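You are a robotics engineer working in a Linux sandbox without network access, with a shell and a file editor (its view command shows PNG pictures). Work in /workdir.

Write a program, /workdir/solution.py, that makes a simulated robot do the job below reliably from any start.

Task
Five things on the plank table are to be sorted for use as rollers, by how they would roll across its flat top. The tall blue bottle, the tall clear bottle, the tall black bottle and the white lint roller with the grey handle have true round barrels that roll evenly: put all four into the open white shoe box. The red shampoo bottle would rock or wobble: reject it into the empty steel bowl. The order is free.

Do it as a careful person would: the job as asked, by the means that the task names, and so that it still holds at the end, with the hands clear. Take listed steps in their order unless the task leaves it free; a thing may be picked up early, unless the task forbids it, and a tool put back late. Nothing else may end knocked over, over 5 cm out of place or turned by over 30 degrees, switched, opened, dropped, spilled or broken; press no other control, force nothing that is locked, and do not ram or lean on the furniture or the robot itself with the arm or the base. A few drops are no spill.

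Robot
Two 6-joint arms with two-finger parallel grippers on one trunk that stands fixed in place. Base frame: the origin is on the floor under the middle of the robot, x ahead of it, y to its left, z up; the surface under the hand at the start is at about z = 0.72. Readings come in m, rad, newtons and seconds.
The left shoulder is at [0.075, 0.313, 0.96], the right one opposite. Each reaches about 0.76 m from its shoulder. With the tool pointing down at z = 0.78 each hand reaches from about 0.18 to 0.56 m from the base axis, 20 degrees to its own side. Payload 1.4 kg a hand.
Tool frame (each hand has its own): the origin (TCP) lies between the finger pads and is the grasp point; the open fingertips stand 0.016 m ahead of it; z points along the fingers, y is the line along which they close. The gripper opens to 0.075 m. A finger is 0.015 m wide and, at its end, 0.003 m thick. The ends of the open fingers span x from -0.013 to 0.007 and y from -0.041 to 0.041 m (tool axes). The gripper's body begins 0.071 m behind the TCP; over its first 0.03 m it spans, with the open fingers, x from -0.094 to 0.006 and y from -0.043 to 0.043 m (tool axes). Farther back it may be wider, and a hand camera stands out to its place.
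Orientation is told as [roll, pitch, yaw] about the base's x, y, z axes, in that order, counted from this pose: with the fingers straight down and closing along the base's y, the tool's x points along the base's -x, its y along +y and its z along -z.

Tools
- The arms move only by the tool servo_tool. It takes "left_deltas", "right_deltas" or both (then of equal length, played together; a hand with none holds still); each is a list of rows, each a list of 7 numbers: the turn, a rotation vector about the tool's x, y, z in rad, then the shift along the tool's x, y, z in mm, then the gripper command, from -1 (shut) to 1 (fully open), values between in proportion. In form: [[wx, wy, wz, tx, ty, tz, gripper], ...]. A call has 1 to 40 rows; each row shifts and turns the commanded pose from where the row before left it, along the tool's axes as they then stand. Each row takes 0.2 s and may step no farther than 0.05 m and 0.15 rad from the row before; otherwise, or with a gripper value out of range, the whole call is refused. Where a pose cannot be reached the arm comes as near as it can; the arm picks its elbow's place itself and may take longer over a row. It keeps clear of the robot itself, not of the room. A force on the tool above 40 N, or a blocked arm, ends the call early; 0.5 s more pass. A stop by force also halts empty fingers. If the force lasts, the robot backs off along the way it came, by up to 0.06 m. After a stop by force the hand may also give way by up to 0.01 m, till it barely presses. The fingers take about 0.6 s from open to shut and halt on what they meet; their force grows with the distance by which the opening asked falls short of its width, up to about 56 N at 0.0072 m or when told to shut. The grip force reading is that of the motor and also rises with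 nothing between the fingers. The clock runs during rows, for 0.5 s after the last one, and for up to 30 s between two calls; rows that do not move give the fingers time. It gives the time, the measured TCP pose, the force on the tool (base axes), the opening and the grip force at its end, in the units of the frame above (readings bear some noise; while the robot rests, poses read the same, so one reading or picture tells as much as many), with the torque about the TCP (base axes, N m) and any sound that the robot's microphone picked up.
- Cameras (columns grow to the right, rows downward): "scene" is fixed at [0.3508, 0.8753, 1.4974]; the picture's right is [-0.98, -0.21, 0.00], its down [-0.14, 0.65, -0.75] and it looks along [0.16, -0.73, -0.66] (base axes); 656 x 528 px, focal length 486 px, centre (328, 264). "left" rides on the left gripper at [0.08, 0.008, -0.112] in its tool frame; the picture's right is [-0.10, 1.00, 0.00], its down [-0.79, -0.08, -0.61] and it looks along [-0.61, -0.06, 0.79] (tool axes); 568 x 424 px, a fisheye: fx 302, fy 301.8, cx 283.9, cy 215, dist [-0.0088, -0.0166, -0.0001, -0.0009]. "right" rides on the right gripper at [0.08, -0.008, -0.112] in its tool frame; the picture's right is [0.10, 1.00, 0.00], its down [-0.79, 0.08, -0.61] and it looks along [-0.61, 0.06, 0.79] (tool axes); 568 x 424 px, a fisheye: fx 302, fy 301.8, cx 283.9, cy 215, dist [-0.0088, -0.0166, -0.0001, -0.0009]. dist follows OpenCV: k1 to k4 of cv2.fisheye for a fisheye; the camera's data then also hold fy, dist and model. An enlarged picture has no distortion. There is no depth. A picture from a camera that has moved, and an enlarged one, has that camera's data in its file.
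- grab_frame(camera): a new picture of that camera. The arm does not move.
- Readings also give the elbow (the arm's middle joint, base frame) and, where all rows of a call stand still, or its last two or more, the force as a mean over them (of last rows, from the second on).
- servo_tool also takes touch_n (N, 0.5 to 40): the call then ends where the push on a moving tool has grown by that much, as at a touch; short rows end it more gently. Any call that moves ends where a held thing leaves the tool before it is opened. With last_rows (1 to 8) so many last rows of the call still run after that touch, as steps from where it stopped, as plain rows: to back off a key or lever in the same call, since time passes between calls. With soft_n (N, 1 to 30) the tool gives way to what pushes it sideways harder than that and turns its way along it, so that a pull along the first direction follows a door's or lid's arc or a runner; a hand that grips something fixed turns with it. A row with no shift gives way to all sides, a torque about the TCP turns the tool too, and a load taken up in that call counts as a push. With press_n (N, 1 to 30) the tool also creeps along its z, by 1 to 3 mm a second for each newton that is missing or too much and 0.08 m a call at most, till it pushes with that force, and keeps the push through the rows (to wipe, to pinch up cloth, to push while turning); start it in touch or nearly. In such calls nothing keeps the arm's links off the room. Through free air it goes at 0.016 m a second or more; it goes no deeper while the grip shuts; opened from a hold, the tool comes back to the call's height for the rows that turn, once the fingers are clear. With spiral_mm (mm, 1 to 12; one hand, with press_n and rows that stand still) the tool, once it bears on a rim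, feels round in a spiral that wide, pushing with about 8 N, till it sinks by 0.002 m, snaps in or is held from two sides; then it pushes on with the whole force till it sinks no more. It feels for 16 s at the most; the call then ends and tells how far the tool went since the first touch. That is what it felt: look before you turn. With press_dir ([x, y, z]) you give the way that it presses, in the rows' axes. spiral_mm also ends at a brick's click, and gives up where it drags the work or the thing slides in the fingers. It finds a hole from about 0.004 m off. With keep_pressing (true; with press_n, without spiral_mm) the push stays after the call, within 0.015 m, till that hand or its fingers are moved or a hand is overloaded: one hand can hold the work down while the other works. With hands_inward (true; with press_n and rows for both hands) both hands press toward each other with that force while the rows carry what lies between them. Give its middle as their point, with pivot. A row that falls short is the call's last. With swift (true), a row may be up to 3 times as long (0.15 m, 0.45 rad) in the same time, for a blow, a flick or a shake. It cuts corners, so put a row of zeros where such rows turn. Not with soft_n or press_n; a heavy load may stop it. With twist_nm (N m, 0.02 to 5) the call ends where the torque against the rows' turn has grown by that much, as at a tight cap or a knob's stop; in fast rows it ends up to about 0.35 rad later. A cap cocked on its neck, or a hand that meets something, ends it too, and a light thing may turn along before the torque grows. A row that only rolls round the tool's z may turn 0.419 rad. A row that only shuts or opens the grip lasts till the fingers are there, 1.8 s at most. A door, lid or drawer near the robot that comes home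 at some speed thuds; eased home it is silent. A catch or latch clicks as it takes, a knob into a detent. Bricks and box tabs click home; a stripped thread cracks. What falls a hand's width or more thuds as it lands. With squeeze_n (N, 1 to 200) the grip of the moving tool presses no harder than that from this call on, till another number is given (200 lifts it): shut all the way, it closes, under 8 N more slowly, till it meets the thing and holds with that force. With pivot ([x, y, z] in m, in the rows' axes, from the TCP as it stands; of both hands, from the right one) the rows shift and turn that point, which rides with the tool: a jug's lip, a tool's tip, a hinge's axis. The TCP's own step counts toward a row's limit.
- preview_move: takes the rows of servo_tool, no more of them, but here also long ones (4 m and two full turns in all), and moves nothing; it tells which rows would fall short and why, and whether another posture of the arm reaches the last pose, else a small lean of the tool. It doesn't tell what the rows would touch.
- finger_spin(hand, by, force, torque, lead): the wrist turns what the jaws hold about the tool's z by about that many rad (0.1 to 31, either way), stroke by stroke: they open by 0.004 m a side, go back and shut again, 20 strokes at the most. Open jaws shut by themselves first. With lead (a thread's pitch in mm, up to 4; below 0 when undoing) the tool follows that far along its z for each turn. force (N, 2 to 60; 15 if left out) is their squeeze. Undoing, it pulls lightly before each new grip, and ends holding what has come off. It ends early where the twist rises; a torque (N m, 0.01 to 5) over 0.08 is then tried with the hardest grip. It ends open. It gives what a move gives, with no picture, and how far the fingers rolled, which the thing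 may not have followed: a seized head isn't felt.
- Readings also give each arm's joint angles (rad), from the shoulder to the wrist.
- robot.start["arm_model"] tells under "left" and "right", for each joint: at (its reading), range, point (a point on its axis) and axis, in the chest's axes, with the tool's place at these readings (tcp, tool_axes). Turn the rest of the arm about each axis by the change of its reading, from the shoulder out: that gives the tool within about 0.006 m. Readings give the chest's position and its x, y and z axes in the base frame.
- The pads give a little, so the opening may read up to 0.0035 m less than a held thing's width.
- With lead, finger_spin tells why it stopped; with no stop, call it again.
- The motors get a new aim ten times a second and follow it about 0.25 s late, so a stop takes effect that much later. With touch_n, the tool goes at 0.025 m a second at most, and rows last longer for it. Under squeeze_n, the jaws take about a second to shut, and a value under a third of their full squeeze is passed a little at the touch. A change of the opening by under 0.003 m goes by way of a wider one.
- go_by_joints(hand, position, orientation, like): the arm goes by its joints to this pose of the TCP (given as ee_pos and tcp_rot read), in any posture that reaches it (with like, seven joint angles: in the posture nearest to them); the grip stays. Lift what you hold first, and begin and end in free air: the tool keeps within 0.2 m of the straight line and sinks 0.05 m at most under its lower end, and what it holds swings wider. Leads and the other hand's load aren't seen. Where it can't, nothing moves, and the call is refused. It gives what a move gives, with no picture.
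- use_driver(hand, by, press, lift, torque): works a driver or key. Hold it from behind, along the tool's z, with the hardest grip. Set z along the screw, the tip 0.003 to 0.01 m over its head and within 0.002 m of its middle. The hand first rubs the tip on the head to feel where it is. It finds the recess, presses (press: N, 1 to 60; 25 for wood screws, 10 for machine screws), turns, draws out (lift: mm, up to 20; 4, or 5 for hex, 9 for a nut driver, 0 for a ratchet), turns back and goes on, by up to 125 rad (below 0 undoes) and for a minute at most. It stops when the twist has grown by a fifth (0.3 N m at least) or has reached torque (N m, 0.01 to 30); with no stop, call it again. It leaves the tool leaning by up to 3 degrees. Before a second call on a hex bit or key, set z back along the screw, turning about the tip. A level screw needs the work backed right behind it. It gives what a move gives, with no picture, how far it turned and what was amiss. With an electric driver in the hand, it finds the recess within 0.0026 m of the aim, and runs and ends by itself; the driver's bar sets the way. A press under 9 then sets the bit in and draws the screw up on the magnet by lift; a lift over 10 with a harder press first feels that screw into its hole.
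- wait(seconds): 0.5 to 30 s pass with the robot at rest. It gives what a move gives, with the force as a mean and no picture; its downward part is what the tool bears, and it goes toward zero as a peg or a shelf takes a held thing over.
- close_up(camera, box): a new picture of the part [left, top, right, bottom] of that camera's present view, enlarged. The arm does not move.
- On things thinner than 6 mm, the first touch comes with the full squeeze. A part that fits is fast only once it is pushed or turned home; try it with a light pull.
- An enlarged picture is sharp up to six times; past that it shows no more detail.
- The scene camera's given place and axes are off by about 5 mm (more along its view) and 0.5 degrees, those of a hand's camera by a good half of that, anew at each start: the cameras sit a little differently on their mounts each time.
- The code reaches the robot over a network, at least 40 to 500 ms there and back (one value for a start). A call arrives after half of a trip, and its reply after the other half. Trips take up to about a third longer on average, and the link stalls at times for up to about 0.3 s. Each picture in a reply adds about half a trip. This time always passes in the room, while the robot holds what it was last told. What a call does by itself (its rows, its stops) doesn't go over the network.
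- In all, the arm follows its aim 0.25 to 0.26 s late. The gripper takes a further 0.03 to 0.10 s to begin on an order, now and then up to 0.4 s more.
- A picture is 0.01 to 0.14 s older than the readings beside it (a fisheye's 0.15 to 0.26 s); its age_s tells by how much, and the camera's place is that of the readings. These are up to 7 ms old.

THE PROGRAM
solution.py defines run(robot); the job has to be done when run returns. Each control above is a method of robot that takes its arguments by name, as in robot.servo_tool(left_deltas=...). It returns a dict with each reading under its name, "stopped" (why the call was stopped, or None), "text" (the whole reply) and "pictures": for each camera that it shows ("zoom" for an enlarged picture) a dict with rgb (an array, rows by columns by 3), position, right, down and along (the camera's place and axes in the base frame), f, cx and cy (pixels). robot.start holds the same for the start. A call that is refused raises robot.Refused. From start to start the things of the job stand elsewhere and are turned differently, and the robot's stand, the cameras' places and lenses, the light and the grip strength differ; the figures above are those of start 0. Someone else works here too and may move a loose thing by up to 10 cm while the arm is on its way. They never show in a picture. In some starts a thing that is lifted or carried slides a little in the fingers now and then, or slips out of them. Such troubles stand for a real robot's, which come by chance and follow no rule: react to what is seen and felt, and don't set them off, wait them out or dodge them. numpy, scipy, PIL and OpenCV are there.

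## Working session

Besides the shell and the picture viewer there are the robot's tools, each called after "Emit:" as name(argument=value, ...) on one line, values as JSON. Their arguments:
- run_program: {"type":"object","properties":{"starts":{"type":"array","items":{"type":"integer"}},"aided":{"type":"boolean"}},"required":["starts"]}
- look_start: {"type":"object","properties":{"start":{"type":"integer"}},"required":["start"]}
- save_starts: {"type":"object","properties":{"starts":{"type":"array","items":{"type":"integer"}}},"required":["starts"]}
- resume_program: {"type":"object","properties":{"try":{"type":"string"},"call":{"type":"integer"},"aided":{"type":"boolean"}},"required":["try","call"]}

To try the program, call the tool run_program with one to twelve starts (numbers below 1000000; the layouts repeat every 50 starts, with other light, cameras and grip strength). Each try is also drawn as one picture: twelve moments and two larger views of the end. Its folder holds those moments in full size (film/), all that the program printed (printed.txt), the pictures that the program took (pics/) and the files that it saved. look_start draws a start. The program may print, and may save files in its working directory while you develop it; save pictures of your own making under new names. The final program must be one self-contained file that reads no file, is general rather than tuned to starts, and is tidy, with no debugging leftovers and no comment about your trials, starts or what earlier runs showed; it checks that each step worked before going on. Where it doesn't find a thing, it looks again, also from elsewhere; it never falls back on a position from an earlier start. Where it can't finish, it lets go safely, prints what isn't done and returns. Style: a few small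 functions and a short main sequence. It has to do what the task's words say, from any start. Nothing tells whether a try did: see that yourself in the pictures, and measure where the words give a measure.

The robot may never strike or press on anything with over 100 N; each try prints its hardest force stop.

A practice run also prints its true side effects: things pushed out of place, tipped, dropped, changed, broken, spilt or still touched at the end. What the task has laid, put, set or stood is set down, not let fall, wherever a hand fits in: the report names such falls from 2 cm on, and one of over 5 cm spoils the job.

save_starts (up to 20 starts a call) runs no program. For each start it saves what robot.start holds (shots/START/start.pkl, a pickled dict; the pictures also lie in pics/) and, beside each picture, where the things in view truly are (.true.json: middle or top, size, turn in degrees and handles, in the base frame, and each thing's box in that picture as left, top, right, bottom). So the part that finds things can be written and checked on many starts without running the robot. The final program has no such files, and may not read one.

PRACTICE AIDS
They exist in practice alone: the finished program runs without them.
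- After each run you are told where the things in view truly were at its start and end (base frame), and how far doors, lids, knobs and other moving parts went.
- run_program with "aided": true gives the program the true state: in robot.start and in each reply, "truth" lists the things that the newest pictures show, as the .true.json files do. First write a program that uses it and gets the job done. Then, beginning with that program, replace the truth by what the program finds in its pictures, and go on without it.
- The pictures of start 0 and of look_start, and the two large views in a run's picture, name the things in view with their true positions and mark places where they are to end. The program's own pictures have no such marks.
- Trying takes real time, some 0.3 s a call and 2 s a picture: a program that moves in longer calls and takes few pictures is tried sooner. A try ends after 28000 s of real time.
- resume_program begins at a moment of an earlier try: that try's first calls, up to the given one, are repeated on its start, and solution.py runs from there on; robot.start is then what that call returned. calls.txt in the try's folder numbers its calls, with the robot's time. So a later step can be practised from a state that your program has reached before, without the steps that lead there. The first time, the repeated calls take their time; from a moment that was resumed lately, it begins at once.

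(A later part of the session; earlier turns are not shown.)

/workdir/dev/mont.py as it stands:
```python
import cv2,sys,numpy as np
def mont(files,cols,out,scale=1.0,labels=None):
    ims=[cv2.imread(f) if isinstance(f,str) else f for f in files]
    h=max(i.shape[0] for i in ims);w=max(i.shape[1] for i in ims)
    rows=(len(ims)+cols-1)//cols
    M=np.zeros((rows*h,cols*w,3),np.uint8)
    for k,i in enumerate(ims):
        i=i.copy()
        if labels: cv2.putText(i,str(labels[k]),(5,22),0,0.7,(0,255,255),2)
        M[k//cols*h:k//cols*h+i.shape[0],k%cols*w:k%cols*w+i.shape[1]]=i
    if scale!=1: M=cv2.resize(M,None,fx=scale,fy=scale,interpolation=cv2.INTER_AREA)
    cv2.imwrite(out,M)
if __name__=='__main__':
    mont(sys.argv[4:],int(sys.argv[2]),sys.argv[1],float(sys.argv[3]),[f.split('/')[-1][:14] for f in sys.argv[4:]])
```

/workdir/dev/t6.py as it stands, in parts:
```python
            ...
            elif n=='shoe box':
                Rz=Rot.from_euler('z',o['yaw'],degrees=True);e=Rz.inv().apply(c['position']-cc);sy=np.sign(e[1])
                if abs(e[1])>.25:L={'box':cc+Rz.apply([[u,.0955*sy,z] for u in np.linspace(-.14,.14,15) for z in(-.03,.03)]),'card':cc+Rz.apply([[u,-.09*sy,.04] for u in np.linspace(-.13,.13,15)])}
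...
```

```bash
cd /workdir && cat > dev/p1.py <<'E'
"""Put three tall bottles and a lint roller into the shoe box, and the shampoo into the bowl.

The things are found by fitting their outlines to the pictures of all three cameras; the same
fit tells how far each arm truly is from its readings. Poses are 4 x 4 matrices in the base
frame, and most functions take whole arrays of them.
"""
import cv2
import numpy as np
from scipy.spatial.transform import Rotation

TABLE = 0.72
AREA = (0.28, 0.92, -0.68, 0.68)
X, Y, Z = np.eye(3)
RANDOM = np.random.default_rng(0)


# ---------------------------------------------------------------- geometry

def dot(a, b):
    return np.einsum("...i,...i->...", a, b)


def norm(a):
    return np.sqrt(dot(a, a))


def unit(a):
    return a / (norm(a)[..., None] + 1e-9)


def ramp(value, zero, one):
    return np.clip((value - zero) / (one - zero), 0, 1)


def grid(*axes):
    return np.stack(np.meshgrid(*axes, indexing="ij"), -1).reshape(-1, len(axes))


def shift(offset):
    pose = np.tile(np.eye(4), np.shape(offset)[:-1] + (1, 1))
    pose[..., :3, 3] = offset
    return pose


def turn(axis, angle=1.0):
    vector = np.asarray(angle)[..., None] * axis
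    pose = shift(0 * vector)
    pose[..., :3, :3] = Rotation.from_rotvec(vector.reshape(-1, 3)).as_matrix().reshape(pose[..., :3, :3].shape)
    return pose


def apply(pose, points):
    return points @ np.swapaxes(pose[..., :3, :3], -1, -2) + pose[..., None, :3, 3]


def invert(pose):
    back = shift(-np.einsum("...ji,...j->...i", pose[..., :3, :3], pose[..., :3, 3]))
    back[..., :3, :3] = np.swapaxes(pose[..., :3, :3], -1, -2)
    return back


def nudge(pose, twist):
    """The pose turned about its own origin by twist[:3] and shifted by twist[3:] (base axes)."""
    moved = turn(twist[..., :3]) @ pose
    moved[..., :3, 3] = pose[..., :3, 3] + twist[..., 3:]
    return moved


def climb(score, points, spread, rounds=4, keep=48):
    """Random search for the best point; score(points, fineness) may sharpen as the search narrows."""
    for step in range(rounds + 1):
        values = np.concatenate([score(part, 0.6 ** step) for part in np.array_split(points, len(points) // 4000 + 1)])
        best = points[np.argsort(-values)[:max(keep >> step, 4)]]
        noise = RANDOM.normal(size=(8 * keep, points.shape[1])) * 0.55 ** step
        points = np.vstack([best, np.resize(best, noise.shape) + noise @ spread])
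    return best[0]


# ---------------------------------------------------------------- the things

BLUE, RED, BLACK, GREY, WHITE, PLAIN, BROWN = range(7)


class Round:
    """A body of revolution about its z axis, with the origin under its foot.

    profile: (height, radius) from foot to top; tints: (height it begins at, tint);
    rims: (height, +1 or -1) of the circles that face up or down; holds: heights to grip it at.
    """

    def __init__(self, name, profile, tints, rims, holds=(), hollow=False):
        self.name, self.holds, self.hollow, self.pose = name, holds, hollow, None
        self.heights, self.radii = np.array(profile).T
        self.length, self.width = self.heights[-1], self.radii.max()
        along = np.arange(0.012, self.length - 0.003, self.length / 17)
        slope = (self.radius(along + 0.002) - self.radius(along - 0.002)) / 0.004
        sides = [(h, s, side, 0) for h, s in zip(along, slope) for side in (-1, 1) if abs(s) < 1.2 and not hollow]
        arcs = [(h, 0, angle, end) for h, end in rims for angle in np.linspace(-1.35, 1.35, 15 if hollow else 6)]
        self.marks = np.array(sides + arcs).T
        self.tints = np.array([[tint for start, tint in tints if start <= h][-1] for h in self.marks[0]])
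        steps = np.arange(0.012, self.length, 0.016)
        self.balls = np.array([(0, 0, h, self.radius(h)) for h in steps])
        if hollow:
            self.balls = np.array([(r * np.cos(a), r * np.sin(a), h - 0.008, 0.01) for a in np.arange(0, 6.28, 0.14)
                                   for h in (0.025, 0.04, self.length) for r in [self.radius(h) - 0.008]])

    def radius(self, height):
        return np.interp(height, self.heights, self.radii)

    def outline(self, eye):
        """Seen from eye (own frame): outline points, their tangents, points just inside, tints, and which exist."""
        height, slope, angle, end = self.marks
        radius, over = self.radius(height), eye[..., 2:] - height
        cos = np.where(end, 0, (radius + slope * over) / (norm(eye[..., :2])[..., None] + 1e-6))
        angle = np.where(end, angle + np.pi * (end * over > 0), angle * np.arccos(np.clip(cos, -1, 1)))
        angle = angle + np.arctan2(eye[..., 1:2], eye[..., :1])
        out = np.stack([np.cos(angle), np.sin(angle), 0 * angle], -1)
        points = height[:, None] * Z + radius[:, None] * out
        tangents = np.where(end[:, None], out[..., [1, 0, 2]] * [-1, 1, 0], Z + slope[:, None] * out)
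        return points, tangents, points - 0.007 * out - 0.004 * end[:, None] * Z, self.tints, np.abs(cos) < 0.9

    def gap(self, points):
        local = apply(invert(self.pose), points)
        height = local[..., 2]
        aside = norm(local[..., :2]) - self.radius(height)
        beyond = np.maximum(-height, height - self.length)
        aside = 0.8 * np.abs(aside) if self.hollow else aside
        return np.hypot(np.maximum(aside, 0), np.maximum(beyond, 0)) + np.minimum(np.maximum(aside, beyond), 0)

    def contains(self, point):
        return norm(point[..., :2] - self.pose[:2, 3]) < 0.75 * self.width


class Box:
    """An open box with the origin under the middle of its floor."""

    hollow, width = True, 0.0

    def __init__(self, name, size):
        self.name, self.pose, self.length = name, None, size[2]
        self.half = np.array(size[:2]) / 2 - 0.002
        marks, balls = [], []
        for out in (X, Y, -X, -Y):
            along = np.cross(Z, out)
            wall, reach = out * (np.abs(out[:2]) @ self.half), np.abs(along[:2]) @ self.half
            for s in np.linspace(-0.9, 0.9, int(reach / 0.014)) * reach:
                marks.append((wall + s * along + self.length * Z, along, -Z, out, 0 * Z))
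            for s in np.linspace(-0.85, 0.85, int(reach / 0.025)) * reach:
                marks.append((wall + 0.002 * out + s * along, along, Z, out, out))
            for side, h in grid([-1, 1], [0.025, 0.06, 0.095]):
                marks.append((wall + 0.002 * out + side * (reach + 0.002) * along + h * Z, Z, -side * along, out, out))
            balls += [(*(wall + s * along + h * Z), 0.009) for s, h in
                      grid(np.arange(-reach, reach, 0.013), np.linspace(0.008, self.length - 0.008, 8))]
        self.marks, self.balls = np.swapaxes(marks, 0, 1), np.array(balls)

    def outline(self, eye):
        points, tangents, inward, out, face = self.marks
        sight = eye[..., None, :] - points
        return (points + 0 * sight, tangents + 0 * sight, points + 0.012 * inward + 0 * sight,
                np.where(dot(sight, out) > 0, PLAIN, BROWN), dot(sight, face) >= 0.03 * norm(face))

    def gap(self, points):
        local = apply(invert(self.pose), points)
        beyond = np.abs(local[..., :2]) - self.half
        aside = norm(np.maximum(beyond, 0)) + np.minimum(beyond.max(-1), 0)
        return np.hypot(aside, np.maximum(local[..., 2] - self.length + 0.002, 0)) - 0.002

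    def contains(self, point):
        return (np.abs((point - self.pose[:3, 3]) @ self.pose[:3, :2]) < self.half).all(-1)


def bottle(name, height, shoulder, radius, cap, tint):
    profile = [(0, radius - 0.003), (0.005, radius), (shoulder, radius), (height - 0.025, 0.0135),
               (height - 0.0215, 0.0135), (height - 0.021, cap), (height, cap)]
    return Round(name, profile, [(0, tint)], [(0.001, -1), (height, 1)], holds=[height - 0.011])


def lint_roller(name):
    profile = [(0, 0.014), (0.0039, 0.014), (0.004, 0.0255), (0.104, 0.0255), (0.1041, 0.016), (0.135, 0.0115),
               (0.165, 0.0135), (0.19, 0.0145), (0.207, 0.012), (0.217, 0.004)]
    return Round(name, profile, [(0, WHITE), (0.1041, GREY)], [(0.004, -1), (0.104, 1)], holds=[0.178, 0.07])


def middle(thing, pose=None):
    pose = thing.pose if pose is None else pose
    return pose[..., :3, 3] + thing.length / 2 * pose[..., :3, 2]


def resting(thing, places, floor=TABLE):
    """Poses on the floor from rows of (x, y) of the middle, heading and tilt of the axis."""
    tilt = np.clip(places[..., 3], 0, np.pi / 2)
    pose = turn(Z, places[..., 2]) @ turn(Y, tilt)
    pose[..., :2, 3] = places[..., :2] - thing.length / 2 * pose[..., :2, 2]
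    pose[..., 2, 3] = floor + thing.width * np.sin(tilt)
    return pose


def balls_of(thing, pose):
    centres = apply(pose, thing.balls[:, :3])
    return np.concatenate([centres, 0 * centres[..., :1] + thing.balls[:, 3:]], -1)


# ---------------------------------------------------------------- the arms' build

LINKS = [((0, 0, 0), Z), ((0.02, 0, 0), Y), ((0, 0, 0.264), Y), ((0, 0, 0.2522), Y), ((0, 0, 0.074), -X), ((0, 0, 0), Z)]
TCP = np.array([0.044, 0, 0.1662])
LIMITS = np.array([(-1.6, 1.6), (-1.4, 2.0), (0.25, 2.76), (-1.28, 1.76), (-1.4, 1.4), (-1.95, 1.95)])
OPEN = 0.075


def base_of(side):
    return np.array([0.06, 0.3 * side, 0.96])


def chain(side, joints):
    """The frames of the six joints and of the tool."""
    frames = [shift(base_of(side))]
    for k, (offset, axis) in enumerate(LINKS):
        frames.append(frames[-1] @ shift(offset) @ turn(axis, joints[..., k]))
    return frames[1:] + [frames[-1] @ shift(TCP)]


def joints_for(side, pose):
    wrist = pose[..., :3, 3] - pose[..., :3, :3] @ TCP - base_of(side)
    out, x, z = unit(wrist * [1, 1, 0]), pose[..., :3, 0], pose[..., :3, 2]
    pitch = np.arctan2(dot(z, out), z[..., 2]) % (2 * np.pi)
    shoulder, upper, fore, hand = (norm(np.array(offset)) for offset, _ in LINKS[1:5])
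    far, high = dot(wrist, out) - shoulder - hand * np.sin(pitch), wrist[..., 2] - hand * np.cos(pitch)
    bend = np.arccos(np.clip((far ** 2 + high ** 2 - upper ** 2 - fore ** 2) / (2 * upper * fore), -1, 1))
    lift = np.arctan2(far, high) - np.arctan2(fore * np.sin(bend), upper + fore * np.cos(bend))
    under = np.cos(pitch)[..., None] * out - np.sin(pitch)[..., None] * Z
    return np.stack([np.arctan2(out[..., 1], out[..., 0]), lift, bend, pitch - lift - bend,
                     np.arcsin(np.clip(dot(z, np.cross(Z, out)), -1, 1)),
                     np.arctan2(dot(np.cross(under, x), z), dot(under, x))], -1)


def slack(joints):
    return np.minimum(joints - LIMITS[:, 0], LIMITS[:, 1] - joints).min(-1)


def hand_balls(opening, steps):
    """Fingers, body and camera as balls (x, y, z, radius) in the tool's frame."""
    corners = np.array([(-0.001, 0.001, 0.01, 0.007), (-0.003, 0.006, -0.06, 0.011),
                        (-0.003, 0.024, -0.058, 0.011), (-0.086, 0.005, -0.064, 0.011)]) + [0, opening / 2, 0, 0]
    shares = grid(*[range(steps + 1)] * 4)
    finger = shares[shares.sum(1) == steps] @ corners / steps
    body = [(x, y, -0.087, 0.02) for x, y in grid(np.linspace(-0.012, -0.076, steps), np.linspace(-0.03, 0.03, steps))]
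    motor = [(-0.044, 0, z, 0.034) for z in (-0.12, -0.155, -0.19)]
    camera = [(0.01, 0, -0.117, 0.009), (0.034, 0, -0.116, 0.009), (0.056, 0, -0.115, 0.009), (0.084, 0, -0.117, 0.021)]
    return np.vstack([finger, finger * [1, -1, 1, 1], body, motor, camera])


def arm_balls(side, joints, opening, steps=3):
    frames = chain(side, joints)
    along = np.linspace(0, 0.26, 2 * steps)
    parts = [(frames[6], hand_balls(opening, steps)),
             (frames[3], np.array([(0, 0, 0, 0.042), (-0.05, 0, 0.074, 0.042)])),
             (frames[2], np.array([(-0.05 + 0.19 * s, 0, s, 0.038) for s in along])),
             (frames[1], np.array([(0, 0, s, 0.04) for s in along]))]
    centres = np.concatenate([apply(frame, balls[:, :3]) for frame, balls in parts], -2)
    return np.concatenate([centres, 0 * centres[..., :1] + np.vstack([balls[:, 3:] for _, balls in parts])], -1)


# ---------------------------------------------------------------- pictures

def tint_maps(rgb):
    """For each tint, how well each pixel fits it (0 to 1)."""
    r, g, b = np.moveaxis(np.log(cv2.GaussianBlur(rgb, (0, 0), 1.3) + 8), -1, 0)
    light, warm, green = (r + g + b) / 3, r - b, g - (r + b) / 2
    neutral = (np.abs(warm) < 0.25) & (np.abs(green) < 0.1) & (light > 3.6)
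    if neutral.any():
        warm, green = warm - np.median(warm[neutral]), green - np.median(green[neutral])
    plain = ramp(np.abs(warm), 0.36, 0.2) * ramp(np.abs(green), 0.22, 0.12)
    return np.stack([ramp(warm, -0.3, -0.6), ramp(green, -0.15, -0.3) * ramp(warm, 0, 0.2), plain * ramp(light, 4.4, 3.9),
                     plain * ramp(light, 3.6, 4.0), plain * ramp(light, 4.3, 4.8), plain * ramp(light, 3.2, 3.6),
                     ramp(warm, 0.05, 0.2) * ramp(np.abs(green), 0.25, 0.15)])


def contrast_channels(rgb):
    grey = rgb.mean(-1, keepdims=True)
    return grey + 2 * (rgb - grey)


def edge_maps(rgb):
    """At blurs of 1, 2, 4 ... pixels: the edges' direction, as cosine and sine of the doubled angle."""
    maps = []
    for blur in 2.0 ** np.arange(5):
        soft = cv2.GaussianBlur(contrast_channels(rgb), (0, 0), blur)
        dv, du = np.gradient(soft, axis=(0, 1)) * (blur / (soft.mean(-1, keepdims=True) + 25))
        uu, vv, uv = dot(du, du), dot(dv, dv), dot(du, dv)
        maps.append(np.stack([uu - vv, 2 * uv], -1) / (uu + vv + 0.04 ** 2)[..., None])
    return np.stack(maps)


class Mount:
    """What carries a camera. error is how far it is off its reading; the fit narrows cov down."""

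    def __init__(self, name, picture):
        self.name, self.anchor = name, shift(picture["position"])
        self.error, self.cov = np.zeros(6), np.diag([0.008] * 3 + [0.008] * 3) ** 2

    def correction(self, error):
        return nudge(self.anchor, error) @ invert(self.anchor)

    def loosen(self):
        self.cov = self.cov + np.diag([0.0005] * 6) ** 2


class View:
    def __init__(self, picture, mount):
        self.picture, self.mount, self.rgb = picture, mount, picture["rgb"].astype(np.float32)
        self.given = shift(picture["position"])
        self.given[:3, :3] = Rotation.from_matrix(np.transpose([picture[k] for k in ("right", "down", "along")])).as_matrix()
        self.tints, self.edges = tint_maps(self.rgb), edge_maps(self.rgb)
        self.sharp = cv2.GaussianBlur(contrast_channels(self.rgb), (0, 0), 0.8)
        self.size, self.depths = np.array(self.rgb.shape[1::-1]), {}

    def camera(self, error=None):
        return self.mount.correction(self.mount.error if error is None else error) @ self.given

    def pixels(self, points):
        """Pixel places of points given in the camera's frame."""
        lens, points = self.picture, points.astype(np.float32)
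        scale = 1 / np.maximum(points[..., 2], 1e-3)
        if lens.get("model") == "fisheye":
            off = norm(points[..., :2]) + 1e-9
            angle = np.arctan2(off, points[..., 2])
            bent = np.polyval(np.float32([*lens["dist"][::-1], 1]), np.minimum(angle, 1.2) ** 2)
            scale = angle * bent / off
        focal = np.float32([lens["f"], lens.get("fy", lens["f"])])
        return points[..., :2] * scale[..., None] * focal + np.float32([lens["cx"] - 0.5, lens["cy"] - 0.5])

    def index(self, pixels):
        return tuple(np.clip(pixels[..., k] + 0.5, 0, self.size[k] - 1).astype(int) for k in (1, 0))

    def cover(self, thing, balls):
        """Note how far off the nearest of these balls is at each pixel; they may hide the thing."""
        centres = apply(invert(self.camera()), balls[:, :3])
        far, depth = norm(centres), np.full(self.size[::-1], 9, np.float32)
        spots, radii = self.pixels(centres), self.picture["f"] * balls[:, 3] / far
        for k in np.argsort(-far):
            if centres[k, 2] > 0.3 * far[k] and far[k] > 0.035:
                cv2.circle(depth, (int(spots[k, 0]), int(spots[k, 1])), int(1.08 * radii[k]) + 2, float(far[k]), -1)
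        depth[:4] = depth[-4:] = depth[:, :4] = depth[:, -4:] = 0
        if self.picture.get("model") == "fisheye":
            cv2.circle(depth, (int(self.picture["cx"]), int(self.picture["cy"])), int(1.25 * self.picture["f"]),
                       0, int(0.4 * self.picture["f"]))
        self.depths[thing] = depth

    def trace(self, thing, seen_as):
        """The outline of a thing with the poses seen_as in the camera's frame."""
        points, tangents, inner, tints, exist = thing.outline(invert(seen_as)[..., :3, 3])
        spots = apply(seen_as, points)
        pixels, far = self.pixels(spots), norm(spots)
        normals = unit(self.pixels(apply(seen_as, points + 0.002 * tangents)) - pixels)[..., ::-1] * [1, -1]
        shown = exist & (self.depths[thing][self.index(pixels)] > far)
        return points, pixels, normals, far, shown, self.tints[(tints, *self.index(self.pixels(apply(seen_as, inner))))]

    def match(self, thing, seen_as, blur):
        """How many outline points are in sight, and how many of them lie on an edge of the right tint."""
        _, pixels, normals, far, shown, tinted = self.trace(thing, seen_as)
        level = np.clip(np.log2(blur * self.picture["f"] / far) + 0.5, 0, 4).astype(int)
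        edge = self.edges[(level, *self.index(pixels))]
        edge = edge[..., 0] * (normals[..., 0] ** 2 - normals[..., 1] ** 2) + edge[..., 1] * 2 * normals.prod(-1)
        return np.stack([shown.sum(-1), (shown * tinted * (0.25 + 0.75 * edge)).sum(-1)]) / shown.shape[-1]

    def misses(self, thing, pose, reach):
        """Outline points, their normals, how many pixels along these the nearest edge lies, and weights."""
        points, pixels, normals, far, shown, tinted = self.trace(thing, invert(self.camera()) @ pose)
        reach = np.clip(reach * self.picture["f"] / far, 250 * reach + 1.5, 1500 * reach + 2)
        steps = np.linspace(-1, 1, 33)
        line = pixels[:, None] + (reach[:, None] * steps)[..., None] * normals[:, None]
        ahead, behind = (cv2.remap(self.sharp, np.float32(line + s * normals[:, None]), None, cv2.INTER_LINEAR) for s in (0.8, -0.8))
        rise = norm(ahead - behind)
        best = (rise * (1 - 0.5 * steps ** 2)).argmax(1)
        strength = (rise / ((ahead + behind).mean(-1) / 2 + 25))[np.arange(len(best)), best]
        weights = shown * (0.15 + 0.85 * tinted) * ramp(strength, 0.04, 0.2) * (1 - steps[best] ** 2) ** 2
        return points, normals, reach * steps[best], weights / (2.5 ** 2 + (0.0012 * self.picture["f"] / far) ** 2)


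def evidence(views, thing, poses, blur):
    """Above 0 where the pictures speak for the thing at these poses, below 0 where they speak against."""
    shown, matched = sum(view.match(thing, invert(view.camera()) @ poses, blur) for view in views)
    return matched - 0.35 * shown


def align(view, things):
    """Roughly correct a camera's error, so that the things appear where they are known to be."""
    mount = view.mount
    spread = np.linalg.cholesky(mount.cov).T

    def score(draws, fineness):
        back = invert(view.camera(mount.error + draws @ spread))
        shown, matched = sum(view.match(thing, back @ thing.pose, 0.01 * fineness) for thing in things)
        return matched - 0.35 * shown - 0.01 * dot(draws, draws)

    size = len(spread)
    count = 300 if np.trace(mount.cov) < 0.003 else 4000
    draws = np.vstack([np.zeros(size), 1.2 * RANDOM.normal(size=(count, size))])
    return mount.error + climb(score, draws, 0.3 * np.eye(size), keep=24) @ spread


def fit(views, play, prior, reaches=(0.008, 0.006, 0.004, 0.003, 0.002, 0.002)):
    """Draw outlines onto edges by moving the things (each within its play) and the cameras (near their prior)."""
    owners = [view.mount for view in views] + list(play)
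    covs = [view.mount.cov for view in views] + [np.diag(play[thing]) ** 2 for thing in play]
    ends = np.cumsum([len(cov) for cov in covs])
    part = {owner: slice(end - len(cov), end) for owner, cov, end in zip(owners, covs, ends)}
    stiffness, state = np.zeros((ends[-1], ends[-1])), np.zeros(ends[-1])
    for owner, cov in zip(owners, covs):
        stiffness[part[owner], part[owner]] = np.linalg.inv(cov)
    for view in views:
        state[part[view.mount]] = view.mount.error - prior[view.mount]
    for reach in reaches:
        normal, pull = stiffness.copy(), -stiffness @ state
        for view in views:
            mount = view.mount
            cameras = invert(view.camera(mount.error + 1e-3 * np.eye(len(mount.error) + 1, len(mount.error), -1)))
            for thing in play:
                poses = nudge(thing.pose, state[part[thing]] + 1e-3 * np.eye(7, 6, -1))
                points, normals, misses, weights = view.misses(thing, poses[0], reach)
                slopes = np.zeros((len(state), len(points)))
                for owner, seen_as in ((mount, cameras @ poses[0]), (thing, cameras[0] @ poses)):
                    pixels = view.pixels(apply(seen_as, points))
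                    slopes[part[owner]] = dot(pixels[1:] - pixels[0], normals) / 1e-3
                normal += slopes * weights @ slopes.T
                pull += slopes @ (weights * misses)
        state += np.linalg.solve(normal, pull)
        for view in views:
            view.mount.error = prior[view.mount] + state[part[view.mount]]
    for thing in play:
        thing.pose = nudge(thing.pose, state[part[thing]])
    cov = np.linalg.inv(normal)
    return {view.mount: cov[part[view.mount], part[view.mount]] for view in views}
E
cat > dev/p2.py <<'E'


# ---------------------------------------------------------------- moving

def read_pose(reply, name):
    pose = shift(reply[name + "_ee_pos"])
    pose[:3, :3] = Rotation.from_euler("xyz", reply[name + "_tcp_rot"]).as_matrix() @ np.diag([-1, 1, -1])
    return pose


class Arm:
    """An arm and the mount of its camera. error: six joint offsets, then the hand's play in its own frame."""

    PLAY = np.array([0.005] * 3 + [0.002] * 3)

    def __init__(self, robot, name, side):
        self.robot, self.name, self.side = robot, name, side
        self.error, self.cov = np.zeros(12), np.diag([0.02, 0.025, 0.035, 0.045, 0.03, 0.05, *self.PLAY]) ** 2
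        self.note(robot.start)
        self.aim, self.opening = self.reading, OPEN

    def note(self, reply):
        self.reading, self.width = read_pose(reply, self.name), reply[self.name + "_gripper_width"]

    def pose(self, error=None):
        error = self.error if error is None else error
        joints = joints_for(self.side, self.reading) + error[..., :6]
        return chain(self.side, joints)[-1] @ nudge(np.eye(4), error[..., 6:])

    def correction(self, error):
        return self.pose(error) @ invert(self.reading)

    def loosen(self):
        self.error[6:] = self.cov[6:] = self.cov[:, 6:] = 0
        self.cov += np.diag([0.001] * 6 + list(self.PLAY)) ** 2

    def joints(self):
        return joints_for(self.side, self.pose())

    def balls(self, steps=3):
        return arm_balls(self.side, self.joints(), self.width, steps)


# ---------------------------------------------------------------- keeping track

class Scene:
    def __init__(self, robot):
        self.robot = robot
        self.arms = [Arm(robot, "left", 1), Arm(robot, "right", -1)]
        self.mounts = self.arms + [Mount("scene", robot.start["pictures"]["scene"])]
        self.box = Box("shoe box", (0.311, 0.191, 0.116))
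        self.bowl = Round("steel bowl", [(0, 0.058), (0.05, 0.088), (0.054, 0.097), (0.056, 0.097)], [(0, WHITE)],
                          [(0.0545, 1), (0.0545, -1)], hollow=True)
        self.shampoo = bottle("red shampoo bottle", 0.151, 0.101, 0.034, 0.015, RED)
        self.roller = lint_roller("lint roller")
        self.bottles = [bottle("blue bottle", 0.241, 0.157, 0.0297, 0.016, BLUE),
                        bottle("black bottle", 0.221, 0.145, 0.0297, 0.016, BLACK),
                        bottle("clear bottle", 0.201, 0.132, 0.0297, 0.016, GREY)]
        self.things = [self.bottles[0], self.shampoo, self.bowl, self.bottles[1], self.box, self.roller, self.bottles[2]]
        self.held, self.views = None, []

    def known(self, but=None):
        return [thing for thing in self.things if thing.pose is not None and thing is not but]

    def floor(self, point):
        """The height of what lies under a point: the table, or the floor of the box or bowl."""
        return TABLE + sum(0.004 * vessel.contains(point) for vessel in (self.box, self.bowl) if vessel.pose is not None)

    def cover(self, views, things):
        arms = [arm.balls(6) for arm in self.arms]
        for thing in things:
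            balls = np.vstack(arms + [balls_of(other, other.pose) for other in self.known(but=thing)])
            for view in views:
                view.cover(thing, balls)

    def guesses(self, thing):
        """Batches of places to try a thing at, the likeliest first, each with the spread to refine it by."""
        def spots(step, headings, tilts):
            return grid(np.arange(*AREA[:2], step), np.arange(*AREA[2:], step), headings, tilts)

        if thing is self.box:
            yield spots(0.02, np.arange(0, np.pi, 0.13), [0]), [0.008, 0.008, 0.05, 0]
        elif thing is not self.roller:
            yield spots(0.009, [0], [0]), [0.004, 0.004, 0, 0]
        if not thing.hollow:
            yield spots(0.02, np.arange(0, 2 * np.pi, 0.26), [np.pi / 2]), [0.008, 0.008, 0.1, 0]
            leaning = spots(0.02, np.arange(0, 2 * np.pi, 0.35), [0.3, 0.55, 0.8, 1.05, 1.3])
            leaning = leaning[self.floor(leaning[:, :3]) + 0 * leaning[:, 0] > TABLE]
            if len(leaning):
                yield leaning, [0.008, 0.008, 0.12, 0.1]

    def search(self, views, thing):
        """The best pose for a thing anywhere on the table, and the evidence for it."""
        def poses(places):
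            return resting(thing, places, TABLE if thing.hollow else self.floor(places[..., :3]))

        def score(places, fineness):
            value = evidence(views, thing, poses(places), 0.008 * fineness)
            for other in self.known(but=thing):
                if not thing.hollow:
                    value -= ramp(other.gap(middle(thing, poses(places))), 0.016, 0.004)
            return value

        found = (-1.0, None)
        for places, spread in self.guesses(thing):
            place = climb(score, places, np.diag(spread))[None]
            found = max(found, (score(place, 0.3)[0], poses(place)[0]), key=lambda pair: pair[0])
            if found[0] > 0.2 * len(views):
                break
        return found

    def play(self, thing):
        """How far a fit may turn and shift a thing: one that stands or lies stays on its floor."""
        upright = abs(thing.pose[2, 2])
        if thing is self.held or 0.05 < upright < 0.999:
            return np.array([0.1] * 3 + [0.01] * 3)
        return np.array([1e-4, 1e-4, 0.05, 0.01, 0.01, 0.001])

    def update(self, views, prior):
        """Look for the things that these views don't show where they were, then fit everything."""
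        for thing in self.things:
            self.cover(views, [thing])
            before = 0 if thing.pose is None else evidence(views, thing, thing.pose, 0.003)
            if thing is not self.held and (thing.pose is None or before < 0.1 * len(views)):
                value, pose = self.search(views, thing)
                if value > max(before + 0.08, 0.12):
                    thing.pose = pose
                elif before < -0.1:
                    thing.pose = None
        self.cover(views, self.known())
        return fit(views, {thing: self.play(thing) for thing in self.known()}, prior)

    def take_in(self, views):
        for view in views:
            view.mount.loosen()
        prior = {view.mount: view.mount.error.copy() for view in views}
        if not self.known():
            self.update(views[:1], prior)
        if self.known():
            self.cover(views, self.known())
            for view in views:
                view.mount.error = align(view, self.known())
            fit(views, {thing: self.play(thing) for thing in self.known()}, prior)
        for mount, cov in self.update(views, prior).items():
            mount.cov = cov
        self.views = views
E
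cat > dev/util.py <<'E'
import sys,json,pickle,time
sys.path.insert(0,'/workdir/dev');sys.path.insert(0,'/workdir')
import numpy as np,cv2
np.set_printoptions(suppress=True,linewidth=220)
from mont import mont
NAMES={'blue bottle':'empty blue bottle','black bottle':'empty black bottle','clear bottle':'empty clear bottle','steel bowl':'bright steel rinse bowl'}
def truth_of(s):
    T={}
    for c in('scene','left','right'):
        for o in json.load(open(f'/workdir/shots/{s}/pics/000_{c}.true.json'))['things']: T[o['name']]=o
    return T
class Fake:
    def __init__(s,d): s.start=d
def overlay(S,sc,view,z=1):
    im=(255*(view.rgb[...,::-1]/255.)**.7).astype(np.uint8);im=cv2.resize(im,None,fx=z,fy=z,interpolation=cv2.INTER_CUBIC)
    sc.cover([view],sc.known())
    for t in sc.known():
        _,px,n,far,shown,tint=view.trace(t,S.invert(view.camera())@t.pose)
        for (u,v),s,c in zip(px,shown,tint):
            if abs(u)<2000 and abs(v)<2000: cv2.circle(im,(int(((u+.5)*z-.5)*16),int(((v+.5)*z-.5)*16)),20 if s else 10,((0,255,0) if c>.5 else (0,255,255)) if s else (0,0,255),-1,cv2.LINE_AA,4)
    return im
E
cat > dev/t7.py <<'E'
from util import *
import importlib
open('/workdir/dev/sol.py','w').write(open('/workdir/dev/p1.py').read()+open('/workdir/dev/p2.py').read())
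import sol as S
ims=[]
for s in eval(sys.argv[1]):
    d=pickle.load(open(f'/workdir/shots/{s}/start.pkl','rb'));T=truth_of(s);t0=time.time()
    sc=S.Scene(Fake(d));V=[S.View(d['pictures'][m.name],m) for m in sc.mounts]
    if abs(d['left_ee_pos'][1])>.4: V=[V[1],V[0],V[2]]
    sc.take_in(V)
    out=[]
    for t in sc.things:
        o=T.get(NAMES.get(t.name,t.name))
        if t.pose is None: out.append(t.name[:5]+'   ---   ');continue
        sh,m=sum(v.match(t,S.invert(v.camera())@t.pose,.003) for v in V)
        e=(S.middle(t)-o['centre'])*1000 if o else [0,0]
        out.append('%s %3d %3d %.1f/%.2f'%(t.name[:5],e[0],e[1],sh,m/max(sh,1e-6)))
    print('%2d'%s,'%4.1fs'%(time.time()-t0),' | '.join(out),flush=True)
    if len(ims)<6: ims+=[overlay(S,sc,v) for v in V]
mont(ims,3,'/workdir/dev/m1.png',.9)
E
cd dev && python3 t7.py "[3,4,0,1,2,5]"
```

```text
 3 13.3s blue    0  -6 2.2/0.94 | red s   0  -6 2.5/0.66 | steel  -1  -8 2.4/0.97 | black  -1  -7 1.1/0.74 | shoe    0  -8 1.2/0.85 | lint   -1  -4 2.6/0.68 | clear  -1  -5 1.8/0.86
 4 15.4s blue    7  -3 2.2/0.94 | red s   0  -4 1.3/0.77 | steel  -3  -4 1.8/0.84 | black   ---    | shoe   -2  -6 1.1/0.70 | lint   13  -2 1.8/0.67 | clear   7  -3 1.5/0.87
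 0  9.9s blue   -3   0 1.4/0.98 | red s  -4   0 2.1/0.81 | steel  -3   0 1.5/0.94 | black  -5   0 1.8/0.78 | shoe   -4  -1 1.1/0.86 | lint  -37 -770 1.8/0.62 | clear  -5   0 1.9/0.88
 1 17.7s blue   -4  -5 1.4/0.86 | red s  -3  -5 2.3/0.66 | steel  -3  -5 1.8/0.98 | black  -4  -5 2.7/0.72 | shoe   -2  -5 0.8/0.79 | lint   -3  -2 2.8/0.78 | clear  -5  -6 1.8/0.74
 2 21.2s blue    4  12 1.0/0.72 | red s  13  13 2.0/0.54 | steel   6  15 1.7/0.95 | black   9  12 2.1/0.65 | shoe    9  11 0.9/0.72 | lint   45 -697 1.1/0.55 | clear   6  11 1.5/0.84
 5  7.6s blue    8   9 2.2/0.87 | red s  10  10 2.5/0.71 | steel   4  12 1.4/0.85 | black   8   8 2.8/0.54 | shoe    9   9 1.0/0.86 | lint   55  64 3.0/0.46 | clear  17 -679 1.6/0.50
```

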